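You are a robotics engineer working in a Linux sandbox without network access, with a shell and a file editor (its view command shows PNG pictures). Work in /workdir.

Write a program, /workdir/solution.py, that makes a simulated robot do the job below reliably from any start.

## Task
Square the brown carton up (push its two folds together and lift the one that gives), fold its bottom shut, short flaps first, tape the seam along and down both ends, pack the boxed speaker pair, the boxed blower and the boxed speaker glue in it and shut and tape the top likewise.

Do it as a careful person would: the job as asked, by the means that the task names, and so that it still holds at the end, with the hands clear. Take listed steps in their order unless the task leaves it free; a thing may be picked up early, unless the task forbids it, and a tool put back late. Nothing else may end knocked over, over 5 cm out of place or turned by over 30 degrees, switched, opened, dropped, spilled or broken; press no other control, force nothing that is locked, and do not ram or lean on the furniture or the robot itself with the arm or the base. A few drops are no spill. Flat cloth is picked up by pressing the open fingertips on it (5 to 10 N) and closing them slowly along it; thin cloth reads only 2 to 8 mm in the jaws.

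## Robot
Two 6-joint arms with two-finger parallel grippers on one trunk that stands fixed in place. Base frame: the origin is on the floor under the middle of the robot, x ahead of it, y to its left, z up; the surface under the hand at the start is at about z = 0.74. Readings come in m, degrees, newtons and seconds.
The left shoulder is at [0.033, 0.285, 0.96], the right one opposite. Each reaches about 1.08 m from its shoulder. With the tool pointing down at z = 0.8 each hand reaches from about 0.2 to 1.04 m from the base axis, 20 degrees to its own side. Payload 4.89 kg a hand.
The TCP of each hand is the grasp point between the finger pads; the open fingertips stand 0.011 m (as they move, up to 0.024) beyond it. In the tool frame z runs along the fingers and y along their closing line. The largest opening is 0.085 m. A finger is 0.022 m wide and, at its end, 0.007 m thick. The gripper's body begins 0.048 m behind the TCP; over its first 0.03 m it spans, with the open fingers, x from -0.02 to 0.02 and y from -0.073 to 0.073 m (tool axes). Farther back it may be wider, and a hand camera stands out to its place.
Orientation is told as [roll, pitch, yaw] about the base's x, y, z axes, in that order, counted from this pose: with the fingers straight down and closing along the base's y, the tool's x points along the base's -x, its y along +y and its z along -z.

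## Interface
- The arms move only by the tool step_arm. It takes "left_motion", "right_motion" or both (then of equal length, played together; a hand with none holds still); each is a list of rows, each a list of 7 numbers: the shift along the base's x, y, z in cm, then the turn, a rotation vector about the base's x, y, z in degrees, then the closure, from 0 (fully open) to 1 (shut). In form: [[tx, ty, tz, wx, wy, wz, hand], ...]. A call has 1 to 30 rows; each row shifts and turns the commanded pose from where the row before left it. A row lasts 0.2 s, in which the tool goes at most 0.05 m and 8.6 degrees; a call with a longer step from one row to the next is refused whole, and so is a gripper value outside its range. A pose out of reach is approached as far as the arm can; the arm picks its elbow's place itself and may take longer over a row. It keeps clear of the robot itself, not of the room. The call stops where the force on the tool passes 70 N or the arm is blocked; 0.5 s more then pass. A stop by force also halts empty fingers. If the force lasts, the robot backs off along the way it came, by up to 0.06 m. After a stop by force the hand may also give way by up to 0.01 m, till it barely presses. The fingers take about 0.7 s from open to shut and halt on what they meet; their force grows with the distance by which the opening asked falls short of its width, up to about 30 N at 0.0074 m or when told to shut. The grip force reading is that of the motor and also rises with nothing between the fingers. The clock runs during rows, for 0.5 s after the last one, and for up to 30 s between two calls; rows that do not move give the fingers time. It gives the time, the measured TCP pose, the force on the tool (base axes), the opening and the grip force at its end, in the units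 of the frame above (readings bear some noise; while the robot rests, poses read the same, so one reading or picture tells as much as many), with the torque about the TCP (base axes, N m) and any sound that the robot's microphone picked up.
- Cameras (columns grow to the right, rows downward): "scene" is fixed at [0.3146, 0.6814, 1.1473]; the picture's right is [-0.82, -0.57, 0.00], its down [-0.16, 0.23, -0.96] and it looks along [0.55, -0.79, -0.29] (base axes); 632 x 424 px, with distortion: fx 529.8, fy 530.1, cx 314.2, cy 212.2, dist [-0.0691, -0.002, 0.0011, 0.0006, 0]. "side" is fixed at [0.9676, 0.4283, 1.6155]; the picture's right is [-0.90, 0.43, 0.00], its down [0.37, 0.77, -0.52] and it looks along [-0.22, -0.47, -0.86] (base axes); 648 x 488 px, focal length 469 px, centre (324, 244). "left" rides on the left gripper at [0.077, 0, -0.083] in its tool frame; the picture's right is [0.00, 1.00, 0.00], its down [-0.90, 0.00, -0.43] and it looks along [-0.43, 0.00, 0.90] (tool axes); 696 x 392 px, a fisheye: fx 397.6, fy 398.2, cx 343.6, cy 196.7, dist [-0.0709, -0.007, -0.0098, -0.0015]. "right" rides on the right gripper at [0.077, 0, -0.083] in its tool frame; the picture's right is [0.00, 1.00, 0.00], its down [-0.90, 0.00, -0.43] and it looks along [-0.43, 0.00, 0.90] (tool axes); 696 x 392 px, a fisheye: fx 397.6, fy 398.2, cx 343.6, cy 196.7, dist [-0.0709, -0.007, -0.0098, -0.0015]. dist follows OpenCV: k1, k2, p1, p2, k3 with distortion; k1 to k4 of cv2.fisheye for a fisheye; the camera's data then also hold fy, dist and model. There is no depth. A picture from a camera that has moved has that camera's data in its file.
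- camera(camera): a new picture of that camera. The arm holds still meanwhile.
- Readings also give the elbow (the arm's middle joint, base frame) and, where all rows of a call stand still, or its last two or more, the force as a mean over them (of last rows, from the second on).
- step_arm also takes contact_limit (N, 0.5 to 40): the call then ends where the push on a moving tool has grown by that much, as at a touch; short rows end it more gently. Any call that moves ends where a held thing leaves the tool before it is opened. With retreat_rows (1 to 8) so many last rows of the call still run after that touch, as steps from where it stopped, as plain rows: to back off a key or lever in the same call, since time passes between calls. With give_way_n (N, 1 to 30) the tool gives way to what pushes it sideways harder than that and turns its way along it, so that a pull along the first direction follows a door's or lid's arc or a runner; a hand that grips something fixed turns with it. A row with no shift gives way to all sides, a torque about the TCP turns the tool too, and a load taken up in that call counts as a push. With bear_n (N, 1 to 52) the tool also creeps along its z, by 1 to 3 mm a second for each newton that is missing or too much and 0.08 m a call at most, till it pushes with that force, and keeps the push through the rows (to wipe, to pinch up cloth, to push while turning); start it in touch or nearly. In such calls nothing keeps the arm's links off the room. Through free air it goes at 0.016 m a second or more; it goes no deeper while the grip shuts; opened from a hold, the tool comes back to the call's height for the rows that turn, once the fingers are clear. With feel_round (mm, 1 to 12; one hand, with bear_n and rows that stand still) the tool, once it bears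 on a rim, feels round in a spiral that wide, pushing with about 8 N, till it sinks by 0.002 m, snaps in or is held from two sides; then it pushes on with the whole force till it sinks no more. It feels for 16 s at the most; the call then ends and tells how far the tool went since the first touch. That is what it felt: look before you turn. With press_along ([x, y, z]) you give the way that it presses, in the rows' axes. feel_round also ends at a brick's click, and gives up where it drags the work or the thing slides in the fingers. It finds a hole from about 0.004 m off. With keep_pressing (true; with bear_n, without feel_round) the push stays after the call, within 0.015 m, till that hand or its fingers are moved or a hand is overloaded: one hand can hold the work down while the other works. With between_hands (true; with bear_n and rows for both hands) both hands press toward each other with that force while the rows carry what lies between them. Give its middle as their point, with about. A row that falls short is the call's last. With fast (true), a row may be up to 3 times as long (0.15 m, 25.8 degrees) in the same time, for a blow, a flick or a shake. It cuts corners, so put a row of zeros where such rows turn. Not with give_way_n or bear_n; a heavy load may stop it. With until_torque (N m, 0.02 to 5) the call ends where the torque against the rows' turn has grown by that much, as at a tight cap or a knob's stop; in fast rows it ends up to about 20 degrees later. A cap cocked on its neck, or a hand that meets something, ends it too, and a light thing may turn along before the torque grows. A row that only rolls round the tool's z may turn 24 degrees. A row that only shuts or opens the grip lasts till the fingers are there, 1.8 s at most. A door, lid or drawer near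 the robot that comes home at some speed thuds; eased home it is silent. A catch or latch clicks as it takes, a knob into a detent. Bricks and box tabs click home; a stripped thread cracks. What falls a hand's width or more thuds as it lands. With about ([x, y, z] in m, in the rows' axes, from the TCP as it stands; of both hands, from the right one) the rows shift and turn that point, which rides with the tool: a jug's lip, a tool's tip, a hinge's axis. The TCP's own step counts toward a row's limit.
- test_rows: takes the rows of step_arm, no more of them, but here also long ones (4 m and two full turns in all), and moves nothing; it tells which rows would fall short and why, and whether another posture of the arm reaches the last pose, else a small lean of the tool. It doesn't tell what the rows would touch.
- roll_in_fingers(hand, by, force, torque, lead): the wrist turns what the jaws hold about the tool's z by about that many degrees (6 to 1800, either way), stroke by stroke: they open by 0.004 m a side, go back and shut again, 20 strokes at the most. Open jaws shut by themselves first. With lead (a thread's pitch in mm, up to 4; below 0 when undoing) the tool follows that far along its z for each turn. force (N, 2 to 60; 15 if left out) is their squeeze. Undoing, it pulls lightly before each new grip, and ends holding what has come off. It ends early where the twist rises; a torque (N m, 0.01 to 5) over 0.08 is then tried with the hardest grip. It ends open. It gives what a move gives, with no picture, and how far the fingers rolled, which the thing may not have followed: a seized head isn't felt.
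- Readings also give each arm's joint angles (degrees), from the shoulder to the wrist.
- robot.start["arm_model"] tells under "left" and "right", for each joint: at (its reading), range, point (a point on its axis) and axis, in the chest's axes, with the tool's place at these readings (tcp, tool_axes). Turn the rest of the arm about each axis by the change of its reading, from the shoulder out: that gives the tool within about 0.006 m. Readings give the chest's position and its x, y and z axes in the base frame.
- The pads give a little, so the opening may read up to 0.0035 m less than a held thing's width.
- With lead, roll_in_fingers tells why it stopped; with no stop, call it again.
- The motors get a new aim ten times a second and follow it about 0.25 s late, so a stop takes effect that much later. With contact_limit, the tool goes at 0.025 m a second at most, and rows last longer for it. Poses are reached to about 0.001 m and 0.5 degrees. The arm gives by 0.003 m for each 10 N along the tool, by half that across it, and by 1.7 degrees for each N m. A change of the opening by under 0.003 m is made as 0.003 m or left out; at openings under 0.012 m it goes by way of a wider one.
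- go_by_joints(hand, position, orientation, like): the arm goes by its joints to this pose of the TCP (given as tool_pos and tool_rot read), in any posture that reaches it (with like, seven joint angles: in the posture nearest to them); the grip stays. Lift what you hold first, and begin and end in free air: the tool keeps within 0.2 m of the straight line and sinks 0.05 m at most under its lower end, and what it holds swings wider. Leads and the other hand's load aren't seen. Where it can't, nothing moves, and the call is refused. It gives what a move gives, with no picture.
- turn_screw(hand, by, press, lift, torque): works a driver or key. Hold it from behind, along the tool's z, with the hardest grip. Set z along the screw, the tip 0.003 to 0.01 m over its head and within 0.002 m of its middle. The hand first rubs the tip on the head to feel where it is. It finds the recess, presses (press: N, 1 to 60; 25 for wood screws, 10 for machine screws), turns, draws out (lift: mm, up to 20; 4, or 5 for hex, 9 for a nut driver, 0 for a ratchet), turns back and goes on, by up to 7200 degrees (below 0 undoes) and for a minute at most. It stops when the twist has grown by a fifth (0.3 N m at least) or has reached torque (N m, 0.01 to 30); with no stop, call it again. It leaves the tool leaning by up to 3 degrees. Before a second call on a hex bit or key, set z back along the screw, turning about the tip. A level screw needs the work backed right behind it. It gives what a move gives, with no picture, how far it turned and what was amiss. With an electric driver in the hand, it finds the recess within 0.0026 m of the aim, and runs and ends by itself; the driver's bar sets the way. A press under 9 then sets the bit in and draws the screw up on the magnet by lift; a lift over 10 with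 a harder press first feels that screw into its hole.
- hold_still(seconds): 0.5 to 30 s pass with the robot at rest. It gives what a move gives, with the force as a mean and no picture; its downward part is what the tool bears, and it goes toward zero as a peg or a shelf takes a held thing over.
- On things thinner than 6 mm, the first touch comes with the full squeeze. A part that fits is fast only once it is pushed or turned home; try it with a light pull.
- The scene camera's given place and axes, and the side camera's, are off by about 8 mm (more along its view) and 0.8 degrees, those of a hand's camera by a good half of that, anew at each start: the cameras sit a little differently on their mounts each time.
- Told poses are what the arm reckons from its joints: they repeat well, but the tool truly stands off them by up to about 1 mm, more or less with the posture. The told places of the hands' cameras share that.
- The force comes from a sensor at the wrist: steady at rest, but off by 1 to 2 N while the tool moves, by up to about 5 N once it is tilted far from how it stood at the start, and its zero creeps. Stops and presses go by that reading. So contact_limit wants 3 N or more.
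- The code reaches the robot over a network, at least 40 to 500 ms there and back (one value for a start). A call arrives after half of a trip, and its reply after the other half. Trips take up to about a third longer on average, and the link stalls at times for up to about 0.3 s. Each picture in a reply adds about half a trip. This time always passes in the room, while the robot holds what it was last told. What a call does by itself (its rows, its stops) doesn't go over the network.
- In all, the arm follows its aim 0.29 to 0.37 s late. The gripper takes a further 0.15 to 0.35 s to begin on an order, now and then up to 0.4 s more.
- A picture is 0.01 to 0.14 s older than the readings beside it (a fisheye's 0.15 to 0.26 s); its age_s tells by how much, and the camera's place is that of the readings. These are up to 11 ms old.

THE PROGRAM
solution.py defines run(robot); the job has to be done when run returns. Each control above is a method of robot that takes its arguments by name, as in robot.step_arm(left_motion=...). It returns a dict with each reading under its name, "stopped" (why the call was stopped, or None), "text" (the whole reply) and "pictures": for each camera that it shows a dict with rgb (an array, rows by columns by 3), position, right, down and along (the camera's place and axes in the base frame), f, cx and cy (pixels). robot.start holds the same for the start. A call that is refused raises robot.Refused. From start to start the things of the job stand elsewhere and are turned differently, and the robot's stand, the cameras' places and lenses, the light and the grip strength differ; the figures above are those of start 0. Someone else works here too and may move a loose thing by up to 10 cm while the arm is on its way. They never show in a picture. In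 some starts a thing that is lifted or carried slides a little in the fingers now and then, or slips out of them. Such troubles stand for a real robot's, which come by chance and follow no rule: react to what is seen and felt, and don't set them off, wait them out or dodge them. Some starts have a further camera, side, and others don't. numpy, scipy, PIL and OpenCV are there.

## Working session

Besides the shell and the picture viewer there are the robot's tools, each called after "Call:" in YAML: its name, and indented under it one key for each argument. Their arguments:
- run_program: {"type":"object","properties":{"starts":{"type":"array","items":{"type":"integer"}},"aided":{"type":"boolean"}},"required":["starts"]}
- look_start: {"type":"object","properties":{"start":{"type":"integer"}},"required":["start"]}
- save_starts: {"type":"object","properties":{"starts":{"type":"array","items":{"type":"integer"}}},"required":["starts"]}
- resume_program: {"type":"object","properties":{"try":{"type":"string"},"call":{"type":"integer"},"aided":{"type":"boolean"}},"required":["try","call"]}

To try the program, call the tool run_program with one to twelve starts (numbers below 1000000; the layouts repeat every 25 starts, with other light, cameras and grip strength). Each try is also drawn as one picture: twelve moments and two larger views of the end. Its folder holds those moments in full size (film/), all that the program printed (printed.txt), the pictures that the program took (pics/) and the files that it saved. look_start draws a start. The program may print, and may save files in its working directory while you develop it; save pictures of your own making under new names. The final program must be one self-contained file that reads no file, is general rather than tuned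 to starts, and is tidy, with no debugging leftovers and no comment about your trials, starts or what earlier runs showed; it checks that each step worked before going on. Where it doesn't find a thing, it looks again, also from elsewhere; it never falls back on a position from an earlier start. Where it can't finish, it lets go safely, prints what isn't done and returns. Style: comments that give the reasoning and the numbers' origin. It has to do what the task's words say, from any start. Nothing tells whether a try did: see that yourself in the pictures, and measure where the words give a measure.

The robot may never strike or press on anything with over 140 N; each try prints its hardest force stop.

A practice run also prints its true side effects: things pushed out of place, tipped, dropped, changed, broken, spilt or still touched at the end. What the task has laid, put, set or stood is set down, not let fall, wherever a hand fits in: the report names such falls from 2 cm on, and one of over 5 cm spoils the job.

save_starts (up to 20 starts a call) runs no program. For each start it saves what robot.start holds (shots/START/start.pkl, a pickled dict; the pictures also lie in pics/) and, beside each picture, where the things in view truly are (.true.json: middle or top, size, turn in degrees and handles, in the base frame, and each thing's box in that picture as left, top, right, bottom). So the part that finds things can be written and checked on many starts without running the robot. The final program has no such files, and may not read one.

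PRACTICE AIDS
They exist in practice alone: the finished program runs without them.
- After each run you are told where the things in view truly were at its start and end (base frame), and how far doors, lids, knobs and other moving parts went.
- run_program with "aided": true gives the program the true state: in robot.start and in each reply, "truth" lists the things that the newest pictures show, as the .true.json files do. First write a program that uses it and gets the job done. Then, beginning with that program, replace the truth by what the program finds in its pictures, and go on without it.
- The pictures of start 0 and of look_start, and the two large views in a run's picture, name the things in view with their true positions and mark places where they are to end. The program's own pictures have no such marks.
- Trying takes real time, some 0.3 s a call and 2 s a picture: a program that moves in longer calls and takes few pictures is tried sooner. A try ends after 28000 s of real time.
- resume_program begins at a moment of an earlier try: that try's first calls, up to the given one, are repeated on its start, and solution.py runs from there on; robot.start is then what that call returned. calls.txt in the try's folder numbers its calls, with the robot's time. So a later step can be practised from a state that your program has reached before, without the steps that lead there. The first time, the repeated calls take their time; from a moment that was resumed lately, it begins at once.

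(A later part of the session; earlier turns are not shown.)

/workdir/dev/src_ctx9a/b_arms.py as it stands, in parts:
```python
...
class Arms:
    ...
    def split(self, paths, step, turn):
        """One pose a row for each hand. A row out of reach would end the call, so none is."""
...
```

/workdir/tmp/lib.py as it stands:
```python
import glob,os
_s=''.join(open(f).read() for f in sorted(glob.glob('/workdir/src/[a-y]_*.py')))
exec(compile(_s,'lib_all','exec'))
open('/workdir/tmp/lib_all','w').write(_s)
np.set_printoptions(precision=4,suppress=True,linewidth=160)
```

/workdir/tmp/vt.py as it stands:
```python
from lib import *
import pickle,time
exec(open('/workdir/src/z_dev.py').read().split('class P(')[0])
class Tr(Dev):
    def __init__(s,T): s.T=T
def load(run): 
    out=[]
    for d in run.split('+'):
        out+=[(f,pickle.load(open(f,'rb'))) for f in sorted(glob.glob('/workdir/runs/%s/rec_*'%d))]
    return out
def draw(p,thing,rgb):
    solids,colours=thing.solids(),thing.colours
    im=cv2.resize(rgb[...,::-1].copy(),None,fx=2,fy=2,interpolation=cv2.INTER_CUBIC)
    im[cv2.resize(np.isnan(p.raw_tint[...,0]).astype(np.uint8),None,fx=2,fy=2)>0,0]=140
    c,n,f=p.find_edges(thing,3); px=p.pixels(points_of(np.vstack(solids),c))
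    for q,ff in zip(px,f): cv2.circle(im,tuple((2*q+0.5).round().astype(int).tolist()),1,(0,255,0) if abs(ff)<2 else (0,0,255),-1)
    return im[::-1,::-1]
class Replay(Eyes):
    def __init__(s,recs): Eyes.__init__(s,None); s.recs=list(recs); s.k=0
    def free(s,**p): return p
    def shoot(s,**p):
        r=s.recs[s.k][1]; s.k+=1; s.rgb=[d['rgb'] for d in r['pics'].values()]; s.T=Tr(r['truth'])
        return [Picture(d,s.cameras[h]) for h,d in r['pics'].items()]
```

View /workdir/runs/076_start21/pics/000_side.png

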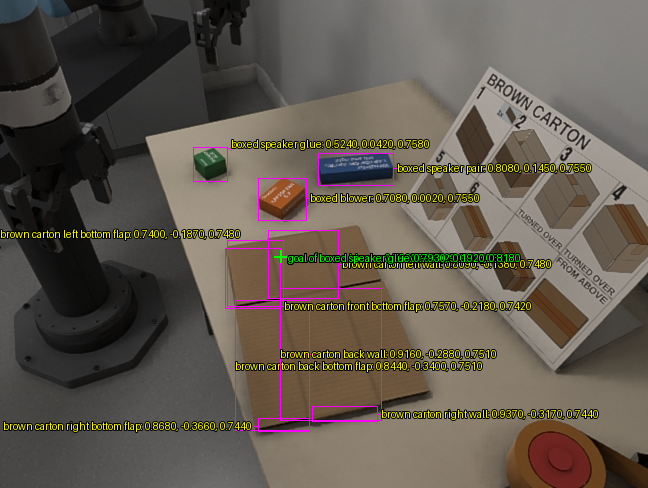

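Call:
run_program:
  starts: [21,50,60,70,74]
  aided: true

```text
start 21: the program ran to its end; ended at 418 s after 228 calls; force stops 0; side effects: none; picture: runs/077_start21/film.png
truly, at the start (base frame, m): brown carton middle [0.829, -0.166, 0.742], turned -55.0 degrees; boxed speaker pair middle [0.808, 0.145, 0.755], turned -150.0 degrees; brown carton inside top [0.793, -0.192, 0.818], turned -55.0 degrees; boxed blower middle [0.708, 0.002, 0.755], turned 77.0 degrees; boxed speaker glue middle [0.524, 0.042, 0.758], turned 149.0 degrees; brown carton back bottom flap middle [0.844, -0.34, 0.751], turned to 0.0 degrees (shut 90.0, open 0.0); brown carton front bottom flap middle [0.757, -0.218, 0.742], turned to 0.0 degrees (shut 90.0, open 0.0); brown carton left bottom flap middle [0.74, -0.187, 0.748], turned to 0.0 degrees (shut 90.0, open 0.0); brown carton right bottom flap middle [0.868, -0.366, 0.744], turned to -0.0 degrees (shut 90.0, open 0.0); brown carton back wall middle [0.916, -0.288, 0.751], turned to 178.0 degrees (shut 90.0, open 0.0); brown carton left wall middle [0.809, -0.138, 0.748], turned to 2.0 degrees (shut 90.0, open 0.0); brown carton right wall middle [0.937, -0.317, 0.744], turned to 2.0 degrees (shut 90.0, open 0.0)
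truly, at the end (base frame, m): brown carton middle [0.665, -0.126, 0.866], turned -19.0 degrees; boxed speaker pair middle [0.823, 0.219, 0.755], turned -150.0 degrees; brown carton inside top [0.689, -0.053, 0.911], turned -19.0 degrees; boxed blower middle [0.673, 0.193, 0.755], turned 78.0 degrees; boxed speaker glue middle [0.522, 0.188, 0.758], turned 149.0 degrees; red tape gun middle [1.237, -0.397, 0.769], turned 48.0 degrees; brown carton back bottom flap middle [0.71, -0.011, 0.94], turned to 52.8 degrees (shut 90.0, open 0.0)
truly, parts that move: brown carton back bottom flap turns from 90 (shut) to 0 (open) degrees: 0 at the start, -0.8 to 90.4 on the way, 52.8 at the end; brown carton front bottom flap turns from 90 (shut) to 0 (open) degrees: 0 at the start, -1.5 to 90.3 on the way, 49 at the end; brown carton left bottom flap turns from 90 (shut) to 0 (open) degrees: 0 at the start, 0 to 170.4 on the way, 94.1 at the end; brown carton right bottom flap turns from 90 (shut) to 0 (open) degrees: -0 at the start, -0 to 100.2 on the way, 88.8 at the end; brown carton back wall turns from 90 (shut) to 0 (open) degrees: 178 at the start, 45 to 178 on the way, 92.6 at the end; brown carton left wall turns from 90 (shut) to 0 (open) degrees: 2 at the start, 2 to 135 on the way, 87.4 at the end; brown carton right wall turns from 90 (shut) to 0 (open) degrees: 2 at the start, 2 to 135 on the way, 87.4 at the end; brown carton left top flap turns from 90 (shut) to 0 (open) degrees: 0 at the start, 0 to 0 on the way, 0 at the end
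[33] gun 1.24 -0.40 h49 r-0 p-0 n 11
[33] table (44 0.300 -0.150) C (0.765 -0.077 35.7) G (1.236 -0.395 49.0)
[105] find (lying (0.583 0.035 49.4) 2.2 (0.684 -0.194 -0.068 0.108)) n 4 GUESS (0.592 0.082 35.7)
[208] at take_gun:1393 move:221 split:289 C[0.665,-0.126,0.866] y-19 t90 a87 b49/89/53/94 t1/0/1/-0
Trouble: [ 1.21 -0.45  0.77] is too far for the right hand
[214] at take_gun:1393 move:221 split:289 C[0.665,-0.126,0.866] y-19 t90 a87 b49/89/53/94 t1/0/1/-0
Trouble: [ 1.21 -0.45  0.77] is too far for the right hand
[220] at take_gun:1393 move:221 split:289 C[0.665,-0.126,0.866] y-19 t90 a87 b49/89/53/94 t1/0/1/-0
Trouble: [ 1.21 -0.45  0.77] is too far for the right hand
[226] at take_gun:1393 move:221 split:289 C[0.665,-0.126,0.866] y-19 t90 a87 b49/89/53/94 t1/0/1/-0
Trouble: [ 1.21 -0.45  0.77] is too far for the right hand
[228] FAILED the tape does not go on (tape:1753)
[228] 0@0 1@33 2@90 3@139 4@163 5@171 6@204 t=418 C[0.665,-0.126,0.866] y-19 t90 a87 b49/89/53/94 t1/0/1/-0

start 50: the program ran to its end; ended at 991 s after 530 calls; force stops 0; side effects: none; picture: runs/077_start50/film.png
truly, at the start (base frame, m): brown carton middle [0.784, -0.113, 0.742], turned -94.0 degrees; boxed speaker pair middle [0.91, 0.213, 0.755], turned -120.0 degrees; brown carton inside top [0.739, -0.11, 0.818], turned -94.0 degrees; boxed blower middle [0.737, 0.059, 0.755], turned 18.0 degrees; boxed speaker glue middle [0.832, 0.089, 0.758], turned -99.0 degrees; brown carton back bottom flap middle [0.686, -0.257, 0.751], turned to 0.0 degrees (shut 90.0, open 0.0); brown carton front bottom flap middle [0.695, -0.107, 0.742], turned to 0.0 degrees (shut 90.0, open 0.0); brown carton right bottom flap middle [0.688, -0.292, 0.744], turned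 to -0.0 degrees (shut 90.0, open 0.0); brown carton left bottom flap middle [0.701, -0.072, 0.748], turned to 0.0 degrees (shut 90.0, open 0.0); brown carton back wall middle [0.775, -0.262, 0.751], turned to 178.0 degrees (shut 90.0, open 0.0); brown carton left wall middle [0.786, -0.078, 0.748], turned to 2.0 degrees (shut 90.0, open 0.0); brown carton back top flap middle [0.863, -0.268, 0.751], turned to 0.0 degrees (shut 90.0, open 0.0)
truly, at the end (base frame, m): brown carton middle [0.708, -0.14, 0.792], turned 157.0 degrees; boxed speaker pair middle [0.751, -0.075, 0.762], turned 157.0 degrees; brown carton inside top [0.737, -0.069, 0.748], turned 157.0 degrees; boxed blower middle [0.736, -0.069, 0.792], turned -22.0 degrees; boxed speaker glue middle [0.801, -0.096, 0.795], turned -113.0 degrees; brown carton right top flap middle [0.667, -0.038, 0.838], turned to 92.0 degrees (shut 90.0, open 0.0); brown carton right wall middle [0.631, -0.024, 0.792], turned to 87.5 degrees (shut 90.0, open 0.0); brown carton back top flap middle [0.746, -0.031, 0.843], turned to 90.3 degrees (shut 90.0, open 0.0); brown carton front top flap middle [0.722, -0.104, 0.843], turned to 90.1 degrees (shut 90.0, open 0.0); brown carton back wall middle [0.761, 0.005, 0.792], turned to 92.5 degrees (shut 90.0, open 0.0); brown carton left top flap middle [0.802, -0.097, 0.839], turned to 90.0 degrees (shut 90.0, open 0.0); brown carton back bottom flap middle [0.746, -0.031, 0.742], turned to 90.0 degrees (shut 90.0, open 0.0); brown carton front bottom flap middle [0.722, -0.104, 0.742], turned to 90.0 degrees (shut 90.0, open 0.0); brown carton left wall middle [0.838, -0.11, 0.792], turned to 87.5 degrees (shut 90.0, open 0.0); brown carton left bottom flap middle [0.802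, -0.097, 0.745], turned to 89.7 degrees (shut 90.0, open 0.0)
truly, parts that move: brown carton back bottom flap turns from 90 (shut) to 0 (open) degrees: 0 at the start, -0.9 to 90.4 on the way, 90 at the end; brown carton front bottom flap turns from 90 (shut) to 0 (open) degrees: 0 at the start, -1.5 to 90.3 on the way, 90 at the end; brown carton right bottom flap turns from 90 (shut) to 0 (open) degrees: -0 at the start, -0 to 100.7 on the way, 89.7 at the end; brown carton left bottom flap turns from 90 (shut) to 0 (open) degrees: 0 at the start, 0 to 163.1 on the way, 89.7 at the end; brown carton back wall turns from 90 (shut) to 0 (open) degrees: 178 at the start, 45 to 178 on the way, 92.5 at the end; brown carton left wall turns from 90 (shut) to 0 (open) degrees: 2 at the start, 2 to 135 on the way, 87.5 at the end; brown carton back top flap turns from 90 (shut) to 0 (open) degrees: 0 at the start, 0 to 90.4 on the way, 90.3 at the end; brown carton left top flap turns from 90 (shut) to 0 (open) degrees: 0 at the start, 0 to 97.3 on the way, 90 at the end
[22] table (0 0.640 0.440) C (0.791 -0.004 -3.6) G (0.965 -0.545 0.718)
[198] grip tape gun (-0.053 -0.018 0.024 40.2) was (-0.054 -0.018 0.028 33) true (-0.055 -0.018 0.026 39.9)
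[356] grip blower None was (0.012 0.000 0.028 0)
[454] grip tape gun (-0.054 -0.018 0.024 40.7) was (-0.054 -0.018 0.028 33) true (-0.056 -0.017 0.027 41.0)
[530] 0@0 1@22 2@79 3@117 4@143 5@151 6@187 7@279 8@313 9@398 10@406 11@443 DONE t=991 C[0.708,-0.14,0.792] y157 t90 a88 b90/90/90/90 t90/90/90/92

start 60: the program ran to its end; ended at 1409 s after 630 calls; force stops 0; side effects: none; picture: runs/077_start60/film.png
truly, at the start (base frame, m): brown carton middle [0.84, -0.265, 0.742], turned -90.0 degrees; boxed speaker pair middle [1.034, 0.076, 0.755], turned 88.0 degrees; brown carton inside top [0.796, -0.266, 0.818], turned -90.0 degrees; boxed blower middle [0.878, -0.032, 0.755], turned -148.0 degrees; boxed speaker glue middle [0.762, -0.08, 0.758], turned -115.0 degrees; brown carton back bottom flap middle [0.753, -0.416, 0.751], turned to 0.0 degrees (shut 90.0, open 0.0); brown carton right bottom flap middle [0.757, -0.451, 0.744], turned to -0.0 degrees (shut 90.0, open 0.0); brown carton front bottom flap middle [0.752, -0.266, 0.742], turned to 0.0 degrees (shut 90.0, open 0.0); brown carton left bottom flap middle [0.755, -0.231, 0.748], turned to 0.0 degrees (shut 90.0, open 0.0); brown carton back wall middle [0.842, -0.415, 0.751], turned to 178.0 degrees (shut 90.0, open 0.0); brown carton left wall middle [0.84, -0.23, 0.748], turned to 2.0 degrees (shut 90.0, open 0.0)
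truly, at the end (base frame, m): brown carton middle [0.716, -0.139, 0.792], turned 157.0 degrees; boxed speaker pair middle [0.76, -0.074, 0.762], turned 157.0 degrees; brown carton inside top [0.746, -0.068, 0.748], turned 157.0 degrees; boxed blower middle [0.744, -0.067, 0.792], turned 157.0 degrees; boxed speaker glue middle [0.81, -0.094, 0.795], turned -113.0 degrees; brown carton right top flap middle [0.676, -0.036, 0.839], turned to 90.0 degrees (shut 90.0, open 0.0); brown carton right wall middle [0.64, -0.023, 0.792], turned to 87.5 degrees (shut 90.0, open 0.0); brown carton back top flap middle [0.755, -0.03, 0.843], turned to 90.3 degrees (shut 90.0, open 0.0); brown carton front top flap middle [0.731, -0.103, 0.843], turned to 90.1 degrees (shut 90.0, open 0.0); brown carton back wall middle [0.77, 0.005, 0.792], turned to 92.5 degrees (shut 90.0, open 0.0); brown carton left top flap middle [0.81, -0.097, 0.839], turned to 90.0 degrees (shut 90.0, open 0.0); brown carton back bottom flap middle [0.755, -0.03, 0.742], turned to 90.0 degrees (shut 90.0, open 0.0); brown carton front bottom flap middle [0.731, -0.103, 0.742], turned to 90.0 degrees (shut 90.0, open 0.0); brown carton left wall middle [0.846, -0.11, 0.792], turned to 87.5 degrees (shut 90.0, open 0.0); brown carton left bottom flap middle [0.81, -0.097, 0.745], turned to 89.7 degrees (shut 90.0, open 0.0)
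truly, parts that move: brown carton back bottom flap turns from 90 (shut) to 0 (open) degrees: 0 at the start, -0.4 to 90.5 on the way, 90 at the end; brown carton right bottom flap turns from 90 (shut) to 0 (open) degrees: -0 at the start, -0 to 99.5 on the way, 89.7 at the end; brown carton front bottom flap turns from 90 (shut) to 0 (open) degrees: 0 at the start, 0 to 90.3 on the way, 90 at the end; brown carton left bottom flap turns from 90 (shut) to 0 (open) degrees: 0 at the start, 0 to 162.1 on the way, 89.7 at the end; brown carton back wall turns from 90 (shut) to 0 (open) degrees: 178 at the start, 45 to 178 on the way, 92.5 at the end; brown carton left wall turns from 90 (shut) to 0 (open) degrees: 2 at the start, 2 to 135 on the way, 87.5 at the end; brown carton back top flap turns from 90 (shut) to 0 (open) degrees: 0 at the start, 0 to 90.3 on the way, 90.3 at the end; brown carton left top flap turns from 90 (shut) to 0 (open) degrees: 0 at the start, 0 to 96.9 on the way, 90 at the end
[22] table (0 0.650 0.330) C (0.840 -0.156 0.559) G (0.864 -0.677 12.1)
[214] grip tape gun (-0.053 -0.018 0.024 38.9) was (-0.054 -0.018 0.028 33) true (-0.054 -0.018 0.025 39.4)
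No tape yet on the seam
[304] grip tape gun (-0.054 -0.018 0.025 40.4) was (-0.054 -0.018 0.028 33) true (-0.054 -0.017 0.026 40.5)
[552] grip tape gun (-0.054 -0.018 0.026 41.1) was (-0.054 -0.018 0.028 33) true (-0.055 -0.017 0.027 41.8)
[630] 0@0 1@22 2@83 3@135 4@160 5@168 6@203 7@381 8@415 9@497 10@505 11@541 DONE t=1409 C[0.716,-0.139,0.792] y157 t90 a88 b90/90/90/90 t90/90/90/90

start 70: the program ran to its end; ended at 1137 s after 531 calls; force stops 0; side effects: none; picture: runs/077_start70/film.png
truly, at the start (base frame, m): brown carton middle [0.83, -0.226, 0.742], turned -122.0 degrees; boxed speaker pair middle [0.946, -0.047, 0.755], turned -6.0 degrees; brown carton inside top [0.792, -0.202, 0.818], turned -122.0 degrees; boxed blower middle [0.797, -0.01, 0.755], turned -8.0 degrees; boxed speaker glue middle [0.667, -0.066, 0.758], turned -116.0 degrees; brown carton right bottom flap middle [0.66, -0.338, 0.744], turned to -0.0 degrees (shut 90.0, open 0.0); brown carton back bottom flap middle [0.675, -0.306, 0.751], turned to 0.0 degrees (shut 90.0, open 0.0); brown carton right wall middle [0.732, -0.383, 0.744], turned to 2.0 degrees (shut 90.0, open 0.0); brown carton back wall middle [0.751, -0.353, 0.751], turned to 178.0 degrees (shut 90.0, open 0.0); brown carton left bottom flap middle [0.776, -0.151, 0.748], turned to 0.0 degrees (shut 90.0, open 0.0); brown carton front bottom flap middle [0.754, -0.179, 0.742], turned to 0.0 degrees (shut 90.0, open 0.0); brown carton right top flap middle [0.804, -0.428, 0.744], turned to -0.0 degrees (shut 90.0, open 0.0); brown carton back top flap middle [0.826, -0.4, 0.751], turned to 0.0 degrees (shut 90.0, open 0.0)
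truly, at the end (base frame, m): brown carton middle [0.67, -0.138, 0.792], turned 158.0 degrees; boxed speaker pair middle [0.714, -0.075, 0.762], turned -22.0 degrees; brown carton inside top [0.699, -0.067, 0.748], turned 158.0 degrees; boxed blower middle [0.7, -0.069, 0.792], turned -22.0 degrees; boxed speaker glue middle [0.765, -0.095, 0.795], turned -113.0 degrees; brown carton right top flap middle [0.628, -0.037, 0.839], turned to 90.9 degrees (shut 90.0, open 0.0); brown carton right wall middle [0.593, -0.024, 0.792], turned to 87.6 degrees (shut 90.0, open 0.0); brown carton back top flap middle [0.708, -0.029, 0.843], turned to 90.3 degrees (shut 90.0, open 0.0); brown carton front top flap middle [0.684, -0.103, 0.843], turned to 90.2 degrees (shut 90.0, open 0.0); brown carton back wall middle [0.722, 0.006, 0.792], turned to 92.4 degrees (shut 90.0, open 0.0); brown carton right bottom flap middle [0.628, -0.037, 0.745], turned to 89.7 degrees (shut 90.0, open 0.0); brown carton left top flap middle [0.764, -0.096, 0.839], turned to 90.0 degrees (shut 90.0, open 0.0); brown carton back bottom flap middle [0.708, -0.029, 0.742], turned to 90.0 degrees (shut 90.0, open 0.0); brown carton front bottom flap middle [0.684, -0.103, 0.742], turned to 90.0 degrees (shut 90.0, open 0.0); brown carton left wall middle [0.8, -0.109, 0.792], turned to 87.6 degrees (shut 90.0, open 0.0); brown carton left bottom flap middle [0.764, -0.096, 0.745], turned to 89.7 degrees (shut 90.0, open 0.0)
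truly, parts that move: brown carton right bottom flap turns from 90 (shut) to 0 (open) degrees: -0 at the start, -0 to 97.2 on the way, 89.7 at the end; brown carton back bottom flap turns from 90 (shut) to 0 (open) degrees: 0 at the start, -0.1 to 90.5 on the way, 90 at the end; brown carton right wall turns from 90 (shut) to 0 (open) degrees: 2 at the start, 2 to 135 on the way, 87.6 at the end; brown carton back wall turns from 90 (shut) to 0 (open) degrees: 178 at the start, 45 to 178 on the way, 92.4 at the end; brown carton left bottom flap turns from 90 (shut) to 0 (open) degrees: 0 at the start, 0 to 167.4 on the way, 89.7 at the end; brown carton front bottom flap turns from 90 (shut) to 0 (open) degrees: 0 at the start, 0 to 90.3 on the way, 90 at the end; brown carton right top flap turns from 90 (shut) to 0 (open) degrees: -0 at the start, -0 to 165 on the way, 90.9 at the end; brown carton back top flap turns from 90 (shut) to 0 (open) degrees: 0 at the start, 0 to 90.4 on the way, 90.3 at the end
[22] table (0 0.600 0.340) C (0.889 -0.133 -31.8) G (0.825 -0.667 21.4)
[210] grip tape gun (-0.054 -0.018 0.025 39.6) was (-0.054 -0.018 0.028 33) true (-0.055 -0.017 0.026 39.2)
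[455] grip tape gun (-0.055 -0.018 0.030 41.3) was (-0.054 -0.018 0.028 33) true (-0.056 -0.018 0.032 41.0)
[531] 0@0 1@22 2@83 3@133 4@158 5@166 6@199 7@286 8@318 9@400 10@408 11@444 DONE t=1137 C[0.67,-0.138,0.792] y158 t90 a88 b90/90/90/90 t90/90/90/91

start 74: the program ran to its end; ended at 981 s after 537 calls; force stops 0; side effects: none; picture: runs/077_start74/film.png
truly, at the start (base frame, m): brown carton middle [0.704, -0.16, 0.742], turned -90.0 degrees; boxed speaker pair middle [0.946, -0.048, 0.755], turned -102.0 degrees; brown carton inside top [0.659, -0.16, 0.818], turned -90.0 degrees; boxed blower middle [0.713, 0.082, 0.755], turned -160.0 degrees; boxed speaker glue middle [0.812, 0.091, 0.758], turned -96.0 degrees; brown carton back bottom flap middle [0.615, -0.31, 0.751], turned to 0.0 degrees (shut 90.0, open 0.0); brown carton right bottom flap middle [0.619, -0.345, 0.744], turned to -0.0 degrees (shut 90.0, open 0.0); brown carton back wall middle [0.704, -0.31, 0.751], turned to 178.0 degrees (shut 90.0, open 0.0); brown carton right wall middle [0.704, -0.345, 0.744], turned to 2.0 degrees (shut 90.0, open 0.0); brown carton front bottom flap middle [0.615, -0.16, 0.742], turned to 0.0 degrees (shut 90.0, open 0.0); brown carton left bottom flap middle [0.619, -0.125, 0.748], turned to 0.0 degrees (shut 90.0, open 0.0); brown carton right top flap middle [0.789, -0.345, 0.744], turned to -0.0 degrees (shut 90.0, open 0.0); brown carton back top flap middle [0.793, -0.31, 0.751], turned to 0.0 degrees (shut 90.0, open 0.0); brown carton left wall middle [0.704, -0.125, 0.748], turned to 2.0 degrees (shut 90.0, open 0.0); brown carton front top flap middle [0.793, -0.16, 0.742], turned to 0.0 degrees (shut 90.0,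 open 0.0)
truly, at the end (base frame, m): brown carton middle [0.667, -0.137, 0.792], turned 157.0 degrees; boxed speaker pair middle [0.709, -0.07, 0.762], turned -23.0 degrees; brown carton inside top [0.697, -0.066, 0.748], turned 157.0 degrees; boxed blower middle [0.699, -0.065, 0.792], turned 157.0 degrees; boxed speaker glue middle [0.764, -0.093, 0.795], turned -113.0 degrees; brown carton right top flap middle [0.627, -0.035, 0.837], turned to 92.7 degrees (shut 90.0, open 0.0); brown carton right wall middle [0.592, -0.021, 0.792], turned to 87.5 degrees (shut 90.0, open 0.0); brown carton back top flap middle [0.707, -0.028, 0.843], turned to 90.3 degrees (shut 90.0, open 0.0); brown carton front top flap middle [0.682, -0.102, 0.843], turned to 90.2 degrees (shut 90.0, open 0.0); brown carton back wall middle [0.722, 0.007, 0.792], turned to 92.5 degrees (shut 90.0, open 0.0); brown carton right bottom flap middle [0.627, -0.035, 0.745], turned to 89.7 degrees (shut 90.0, open 0.0); brown carton left top flap middle [0.762, -0.096, 0.839], turned to 90.0 degrees (shut 90.0, open 0.0); brown carton back bottom flap middle [0.707, -0.028, 0.742], turned to 90.0 degrees (shut 90.0, open 0.0); brown carton front bottom flap middle [0.682, -0.102, 0.742], turned to 90.0 degrees (shut 90.0, open 0.0); brown carton left wall middle [0.797, -0.109, 0.792], turned to 87.5 degrees (shut 90.0, open 0.0); brown carton left bottom flap middle [0.762, -0.096, 0.745], turned to 89.7 degrees (shut 90.0, open 0.0)
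truly, parts that move: brown carton back bottom flap turns from 90 (shut) to 0 (open) degrees: 0 at the start, -1.1 to 90.5 on the way, 90 at the end; brown carton right bottom flap turns from 90 (shut) to 0 (open) degrees: -0 at the start, -0.4 to 98.1 on the way, 89.7 at the end; brown carton back wall turns from 90 (shut) to 0 (open) degrees: 178 at the start, 45 to 178 on the way, 92.5 at the end; brown carton right wall turns from 90 (shut) to 0 (open) degrees: 2 at the start, 2 to 135 on the way, 87.5 at the end; brown carton front bottom flap turns from 90 (shut) to 0 (open) degrees: 0 at the start, -1.5 to 90.3 on the way, 90 at the end; brown carton left bottom flap turns from 90 (shut) to 0 (open) degrees: 0 at the start, -0.2 to 166 on the way, 89.7 at the end; brown carton right top flap turns from 90 (shut) to 0 (open) degrees: -0 at the start, -0 to 172 on the way, 92.7 at the end; brown carton back top flap turns from 90 (shut) to 0 (open) degrees: 0 at the start, 0 to 90.4 on the way, 90.3 at the end
[22] table (0 0.600 0.340) C (0.703 -0.050 0.006) G (0.816 -0.587 13.1)
[205] grip tape gun (-0.056 -0.018 0.026 40.1) was (-0.054 -0.018 0.028 33) true (-0.057 -0.018 0.025 40.2)
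[337] grip speaker pair (0.005 -0.000 0.030 0.023) was (0.000 0.000 0.029 0)
[457] grip tape gun (-0.057 -0.018 0.027 41.3) was (-0.054 -0.018 0.028 33) true (-0.057 -0.017 0.026 41.7)
[532] gun 0.82 -0.58 h13 r-0 p-0 n 3 OFF (-2.1 3.0 -0.011)
[537] 0@0 1@22 2@81 3@123 4@150 5@158 6@194 7@285 8@320 9@402 10@410 11@446 DONE t=981 C[0.667,-0.137,0.792] y157 t90 a88 b90/90/90/90 t90/90/90/93
```

```bash
cd /workdir; cp -r src dev/src_ctx10a; cat tmp/recs.py; ls runs/077_start60 | grep bare; python tmp/recs.py tmp/s.png 2 1 '077_start60/rec_*bare*'; awk '$1>214 && $1<292' runs/077_start60/trace.txt | sed 's/C\[.*\] y/y/' | cut -c1-150
```

```text
"""recs.py out cols scale pattern... : sheet of the pictures in records"""
import sys,glob,pickle,cv2,numpy as np
out,cols,sc=sys.argv[1],int(sys.argv[2]),float(sys.argv[3]); ims=[]
for pat in sys.argv[4:]:
  for f in sorted(glob.glob('/workdir/runs/'+pat)):
    r=pickle.load(open(f,'rb'))
    for h,p in r['pics'].items():
        im=cv2.resize(p['rgb'][::-1,::-1,::-1].copy(),None,fx=sc,fy=sc,interpolation=cv2.INTER_AREA)
        cv2.putText(im,f.split('/')[-2][:3]+f.split('rec')[-1][:-4]+' '+h[0],(2,12),0,0.4,(0,255,255),1); ims.append(im)
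while len(ims)%cols: ims.append(ims[0]*0)
cv2.imwrite(out,np.vstack([np.hstack(ims[i:i+cols]) for i in range(0,len(ims),cols)]))
rec_0292_bare_parts.pkl
rec_0380_bare_parts.pkl
rec_0629_bare_parts.pkl
215 gun_grip:1033<run_tape:1757 L p[0.659,0.15,1.151] F[-1,0,0] w0.085 y-18 t90 a88 b51/89/53/92 t2/0/2/-0  
216 shoot:932<shoot2:1940 L p[0.672,0.159,1.147] F[-1,0,0] w0.085 y-18 t90 a88 b51/89/53/92 t2/0/2/-0  
219 hold_down:1444<tape_seam:1459 L p[0.689,-0.041,1.01] F[-1,0,1] w0.080 y-18 t90 a88 b51/89/53/92 t2/0/2/-0  
220 hold_down:1446<tape_seam:1459 L p[0.69,-0.041,0.943] F[0,-1,9] w0.082 y-18 t90 a87 b76/89/78/92 t2/0/2/-0  
221 press:335<hold_down:1447 L p[0.689,-0.041,0.94] F[1,-1,11] w0.082 y-18 t90 a87 b80/90/81/92 t2/0/2/-0  
222 press:335<hold_down:1447 L p[0.689,-0.041,0.935] F[1,-2,13] w0.083 y-18 t90 a87 b87/90/87/92 t2/0/2/-0  
223 press:335<hold_down:1447 L p[0.69,-0.041,0.933] F[2,-1,18] w0.083 y-18 t90 a87 b90/90/90/92 t2/0/2/-0  
224 press:335<hold_down:1447 L p[0.69,-0.041,0.932] F[2,-1,19] w0.083 y-18 t90 a87 b90/90/90/92 t2/0/2/-0  
225 press:335<hold_down:1447 L p[0.69,-0.041,0.932] F[2,-1,21] w0.084 y-18 t90 a87 b90/90/90/92 t2/0/2/-0  
226 tape_seam:1461<run_tape:1762 R p[0.923,-0.113,1.064] F[-2,0,-1] w0.022 o[2,-1,21] y-18 t90 a87 b90/90/90/92 t2/0/2/-0  
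228 roll:1456<tape_seam:1467 R p[0.9,-0.106,1.064] F[1,-1,-1] w0.022 o[2,-1,21] y-18 t90 a87 b90/90/90/92 t2/0/2/-0  
229 press:335<roll:1457 R p[0.896,-0.105,1.064] F[2,-1,0] w0.022 o[0,-1,21] y-18 t90 a87 b90/90/90/92 t2/0/2/-0  heard: rip
230 press:335<roll:1457 R p[0.894,-0.104,1.065] F[4,-2,-1] w0.022 o[-1,-1,21] y-18 t90 a87 b90/90/90/92 t2/0/2/-0  
231 roll:1456<tape_seam:1467 R p[0.894,-0.104,1.078] F[2,-2,-2] w0.022 o[-1,0,21] y-18 t90 a87 b90/90/90/92 t2/0/2/-0  heard: rip
232 press:335<roll:1457 R p[0.891,-0.103,1.078] F[4,-2,-1] w0.023 o[-1,0,21] y-18 t90 a87 b90/90/90/92 t2/0/2/-0  
233 roll:1456<tape_seam:1467 R p[0.891,-0.104,1.092] F[3,-2,-2] w0.023 o[-2,0,21] y-18 t90 a87 b90/90/90/92 t2/0/2/-0  
234 roll:1456<tape_seam:1467 R p[0.891,-0.103,1.106] F[2,-2,-1] w0.023 o[-2,0,21] y-18 t90 a87 b90/90/90/92 t2/0/2/-0  heard: rip
235 press:335<roll:1457 R p[0.888,-0.102,1.106] F[4,-2,0] w0.023 o[-2,0,21] y-18 t90 a87 b90/90/90/92 t2/0/2/-0  
236 roll:1456<tape_seam:1472 R p[0.888,-0.102,1.118] F[2,-2,3] w0.023 o[0,-1,20] y-18 t90 a87 b90/90/90/92 t2/0/2/-0  heard: rip
237 roll:1456<tape_seam:1474 R p[0.882,-0.101,1.124] F[2,-2,6] w0.023 o[0,-1,20] y-18 t90 a88 b90/90/90/92 t2/0/2/-0  
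238 roll:1456<tape_seam:1476 R p[0.869,-0.096,1.123] F[-1,-1,6] w0.022 o[0,-1,20] y-18 t90 a88 b90/90/90/92 t2/0/2/-0  
239 roll:1456<tape_seam:1476 R p[0.832,-0.084,1.122] F[-1,-1,7] w0.022 o[0,-1,20] y-18 t90 a88 b90/90/90/92 t2/0/2/-0  heard: rip, rip
240 roll:1456<tape_seam:1476 R p[0.795,-0.072,1.123] F[-1,-1,7] w0.022 o[0,-1,20] y-18 t90 a88 b90/90/90/92 t2/0/2/-0  heard: rip
241 tape_seam:1478<run_tape:1762 L p[0.689,-0.041,0.946] F[-1,0,0] w0.085 o[-1,-1,8] y-18 t90 a88 b90/90/90/92 t2/0/2/-0  
242 tape_seam:1479<run_tape:1762 L p[0.688,-0.041,0.976] F[-1,0,1] w0.085 o[-1,-1,7] y-18 t90 a88 b90/90/90/92 t2/0/2/-0  
243 hold_down:1444<tape_seam:1480 L p[0.754,-0.003,0.95] F[-1,1,0] w0.080 o[-2,-1,8] y-18 t90 a88 b90/90/90/92 t2/0/2/-0  
244 hold_down:1446<tape_seam:1480 L p[0.753,-0.003,0.938] F[-2,0,0] w0.080 o[-1,-1,7] y-18 t90 a88 b90/90/90/92 t2/0/2/-0  
245 press:335<hold_down:1447 L p[0.753,-0.002,0.935] F[-2,0,4] w0.080 o[-2,-1,7] y-18 t90 a88 b90/90/90/92 t2/0/1/-0  
246 press:335<hold_down:1447 L p[0.754,-0.003,0.934] F[-4,1,13] w0.082 o[-2,-1,7] y-18 t90 a88 b90/90/90/92 t2/0/2/-0  
247 press:335<hold_down:1447 L p[0.754,-0.003,0.934] F[-3,0,18] w0.082 o[-1,-1,7] y-18 t90 a87 b90/90/90/92 t2/0/2/-0  
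248 press:335<hold_down:1447 L p[0.754,-0.003,0.934] F[-3,1,20] w0.082 o[-2,-1,7] y-18 t90 a87 b90/90/90/92 t2/0/2/-0  
249 roll:1456<tape_seam:1486 R p[0.684,-0.036,1.125] F[-1,-1,7] w0.022 o[-4,1,21] y-18 t90 a87 b90/90/90/91 t2/0/2/-0  heard: rip
250 roll:1456<tape_seam:1486 R p[0.58,-0.001,1.091] F[-1,-2,5] w0.022 o[-4,1,21] y-18 t90 a87 b90/90/90/91 t2/0/2/-0  heard: rip, rip
251 roll:1456<tape_seam:1486 R p[0.516,0.02,1.051] F[0,-1,4] w0.022 o[-4,1,21] y-18 t90 a87 b90/90/90/91 t2/0/2/-0  
252 press:335<roll:1457 R p[0.516,0.02,1.05] F[-1,-1,4] w0.022 o[-4,0,20] y-18 t90 a87 b90/90/90/91 t2/0/2/-0  
253 press:335<roll:1457 R p[0.516,0.02,1.049] F[-1,-1,6] w0.022 o[-4,1,20] y-18 t90 a87 b90/90/90/91 t2/0/2/-0  
254 roll:1456<tape_seam:1486 R p[0.474,0.034,1.026] F[0,-2,7] w0.022 o[-4,1,21] y-18 t90 a87 b90/90/90/91 t2/0/2/-0  
255 roll:1456<tape_seam:1488 R p[0.46,0.039,1.024] F[-1,-2,4] w0.022 o[-4,1,21] y-18 t90 a87 b90/90/90/91 t2/0/2/-0  
256 roll:1456<tape_seam:1489 R p[0.453,0.041,1.019] F[-1,-1,4] w0.022 o[-4,0,20] y-18 t90 a87 b90/90/90/91 t2/0/2/-0  
257 roll:1456<tape_seam:1490 R p[0.45,0.042,1.011] F[-1,-2,4] w0.022 o[-3,0,19] y-18 t90 a87 b90/90/90/91 t2/0/2/-0  
259 roll:1456<tape_seam:1496 R p[0.454,0.042,1.007] F[-1,-2,4] w0.022 o[-4,0,21] y-18 t90 a87 b90/90/90/91 t2/0/2/-0  
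260 press:335<roll:1457 R p[0.458,0.04,1.007] F[-5,0,4] w0.022 o[-4,1,21] y-18 t90 a87 b90/90/90/91 t2/0/2/-0  heard: snap, rip
261 press:335<roll:1457 R p[0.459,0.04,1.007] F[-7,1,5] w0.022 o[-3,0,20] y-18 t90 a87 b90/90/90/91 t2/0/2/-0  
262 roll:1456<tape_seam:1496 R p[0.459,0.039,0.997] F[-6,1,5] w0.023 o[-3,0,20] y-18 t90 a87 b90/90/90/91 t2/0/2/-0  heard: rip
263 roll:1456<tape_seam:1496 R p[0.459,0.04,0.989] F[-5,0,5] w0.023 o[-2,0,20] y-18 t90 a87 b90/90/90/91 t2/0/2/-0  
264 press:335<roll:1457 R p[0.46,0.039,0.989] F[-7,1,5] w0.023 o[-2,0,20] y-18 t90 a87 b90/90/90/91 t2/0/2/-0  
265 roll:1456<tape_seam:1496 R p[0.46,0.039,0.985] F[-7,1,5] w0.023 o[-3,0,20] y-18 t90 a87 b90/90/90/91 t2/0/2/-0  
266 roll:1456<tape_seam:1496 R p[0.46,0.039,0.982] F[-5,0,5] w0.023 o[-3,0,21] y-18 t90 a87 b90/90/90/91 t2/0/2/-0  heard: rip
267 press:335<roll:1457 R p[0.461,0.038,0.981] F[-8,1,5] w0.023 o[-2,0,20] y-18 t90 a87 b90/90/90/91 t2/0/2/-0  
268 roll:1456<tape_seam:1503 R p[0.528,0.018,1.053] F[-1,-1,2] w0.023 o[-3,0,21] y-18 t90 a88 b90/90/90/91 t2/0/2/-0  
269 roll:1456<tape_seam:1503 R p[0.536,0.015,1.058] F[-2,-1,1] w0.023 o[-2,0,20] y-18 t90 a88 b90/90/90/91 t2/0/2/-0  
270 roll:1456<tape_seam:1503 R p[0.545,0.013,1.063] F[-2,0,1] w0.023 o[-2,0,20] y-18 t90 a88 b90/90/90/91 t2/0/2/-0  
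271 roll:1456<tape_seam:1503 R p[0.553,0.009,1.067] F[-4,0,1] w0.023 o[-3,0,21] y-18 t90 a88 b90/90/90/91 t2/0/2/-0  heard: snap
272 tape_seam:1506<run_tape:1762 R p[0.48,0.033,1.045] F[-1,-1,2] w0.022 o[-2,0,20] y-18 t90 a88 b90/90/90/91 t2/0/2/-0  
273 tape_seam:1507<run_tape:1762 L p[0.753,-0.003,0.95] F[-2,0,-1] w0.085 y-18 t90 a88 b90/90/90/91 t2/0/2/-0  
274 tape_seam:1508<run_tape:1762 L p[0.789,0.106,1.055] F[-2,0,-1] w0.080 y-18 t90 a88 b90/90/90/91 t2/0/2/-0  
275 tape_seam:1509<run_tape:1762 R p[0.714,-0.275,1.165] F[-2,0,0] w0.022 y-18 t90 a88 b90/90/90/91 t2/0/2/-0  
276 carry:1359<put_back:1374 R p[0.814,-0.706,0.934] F[0,0,0] w0.022 y-18 t90 a88 b90/90/90/91 t2/0/2/-0  
277 put_back:1375<act:1961 R p[0.813,-0.705,0.805] F[-1,0,0] w0.022 y-18 t90 a88 b90/90/90/91 t2/0/2/-0  
278 set_down:1364<put_back:1376 R p[0.814,-0.706,0.766] F[0,0,1] w0.022 y-18 t90 a88 b90/90/90/91 t2/0/2/-0 stopped in row 11 (right hand): the force 
279 set_down:1368<put_back:1376 R p[0.814,-0.706,0.766] F[0,0,4] w0.034 y-18 t90 a88 b90/90/90/91 t2/0/2/-0  
280 set_down:1369<put_back:1376 R p[0.789,-0.711,0.796] F[0,0,3] w0.034 y-18 t90 a88 b90/90/90/91 t2/0/2/-0  
281 put_back:1377<act:1961 R p[0.788,-0.711,0.936] F[0,0,4] w0.034 y-18 t90 a88 b90/90/90/91 t2/0/2/-0  
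282 shoot:932<shoot2:1940 L p[0.674,0.156,1.123] F[-1,0,0] w0.085 R p[0.574,-0.183,1.119] F[-1,0,0] w0.085 y-18 t90 a88 b90/90/90/91 t1/0/2/-0  
286 shoot:932<shoot2:1940 R p[0.759,-0.634,1.034] F[-1,1,-1] w0.085 y-18 t90 a88 b90/90/90/91 t1/0/2/-0  
289 shoot:932<shoot2:1940 L p[0.591,0.059,1.11] F[-1,0,0] w0.085 R p[0.88,-0.232,1.014] F[-2,0,0] w0.085 y-18 t90 a88 b90/90/90/91 t1/0/2/-0  
```

View /workdir/tmp/s.png

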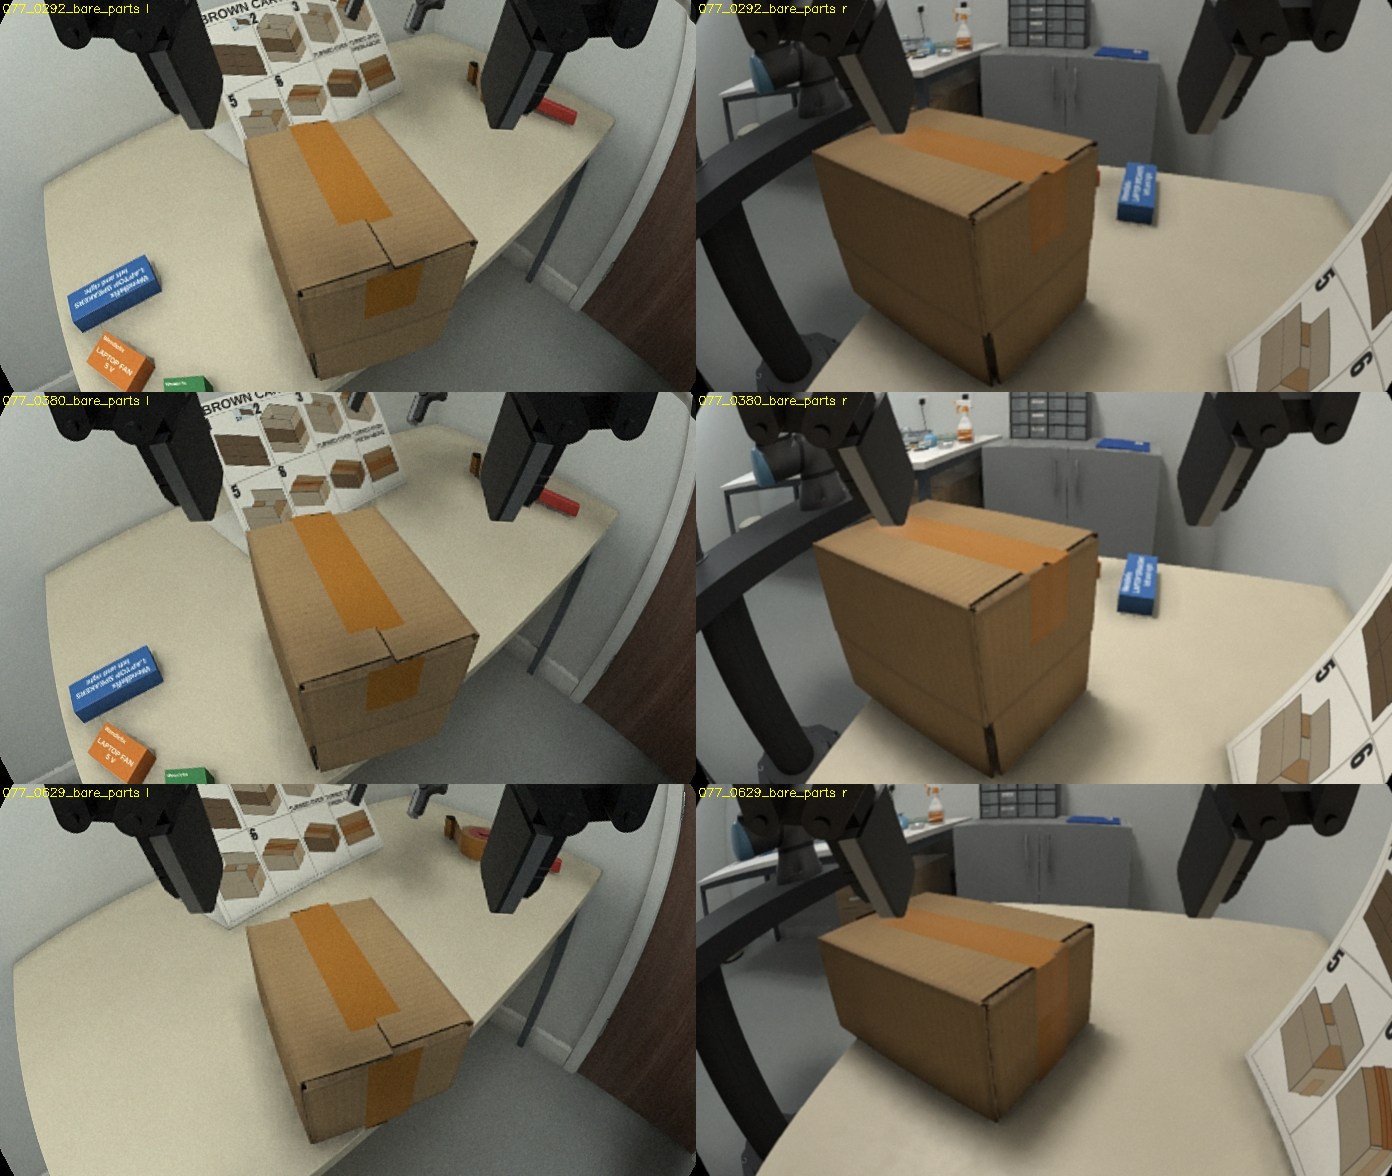

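```bash
cd /workdir/tmp; cat > t20.py <<'EOF'
from vt import *
import sys
ims=[]
for pat in sys.argv[1:]:
  for f in sorted(glob.glob('/workdir/runs/%s/rec_*bare*'%pat)):
    r=pickle.load(open(f,'rb')); p=r['pics']['left']
    im=p['rgb'][::-1,::-1,::-1][100:370,240:480].copy(); im=cv2.resize(im,None,fx=0.65,fy=0.65,interpolation=cv2.INTER_AREA)
    cv2.putText(im,f.split('/')[-2].replace('_start',':')+f.split('rec')[-1][:5],(2,12),0,0.45,(255,0,0),1); ims.append(im)
while len(ims)%10: ims.append(ims[0]*0)
cv2.imwrite('s.png',np.vstack([np.hstack(ims[i:i+10]) for i in range(0,len(ims),10)]))
EOF
python t20.py '064*' '074*' '077*'; for r in ../runs/064* ../runs/074* ../runs/077*; do echo -n "$(basename $r): "; grep snap $r/trace.txt | awk '{printf "%s %s; ", $1, $2}'; echo; done
```

```text
064_start27: 259 roll:1443<tape_seam:1486; 537 roll:1443<tape_seam:1486; 541 tape_seam:1492<run_tape:1736; 
064_start33: 242 roll:1443<tape_seam:1486; 497 roll:1443<tape_seam:1486; 
064_start34: 252 roll:1443<tape_seam:1486; 523 roll:1443<tape_seam:1486; 
064_start39: 242 roll:1443<tape_seam:1486; 493 roll:1443<tape_seam:1486; 
064_start40: 283 roll:1443<tape_seam:1486; 552 roll:1443<tape_seam:1486; 
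064_start47: 275 roll:1443<tape_seam:1486; 366 roll:1443<tape_seam:1486; 612 roll:1443<tape_seam:1486; 
074_start50: 
074_start51: 298 roll:1457<tape_seam:1504; 563 roll:1457<tape_seam:1504; 
074_start53: 337 roll:1457<tape_seam:1504; 626 roll:1457<tape_seam:1504; 
074_start54: 305 roll:1457<tape_seam:1504; 579 roll:1457<tape_seam:1504; 
074_start56: 280 roll:1457<tape_seam:1504; 546 roll:1457<tape_seam:1497; 548 roll:1457<tape_seam:1504; 
074_start57: 296 roll:1457<tape_seam:1504; 602 roll:1457<tape_seam:1504; 
074_start60: 
074_start62: 325 roll:1457<tape_seam:1504; 597 roll:1457<tape_seam:1504; 
074_start63: 302 roll:1457<tape_seam:1504; 563 roll:1457<tape_seam:1504; 
074_start70: 
074_start73: 325 roll:1457<tape_seam:1504; 684 roll:1457<tape_seam:1504; 
074_start74: 409 roll:1457<tape_seam:1504; 
077_start21: 
077_start50: 257 roll:1456<tape_seam:1503; 508 roll:1456<tape_seam:1503; 
077_start60: 260 press:335<roll:1457; 271 roll:1456<tape_seam:1503; 349 press:335<roll:1457; 359 roll:1456<tape_seam:1503; 599 press:335<roll:1457; 608 roll:1456<tape_seam:1503; 
077_start70: 264 roll:1456<tape_seam:1503; 509 roll:1456<tape_seam:1503; 
077_start74: 263 roll:1456<tape_seam:1503; 515 roll:1456<tape_seam:1503; 
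```

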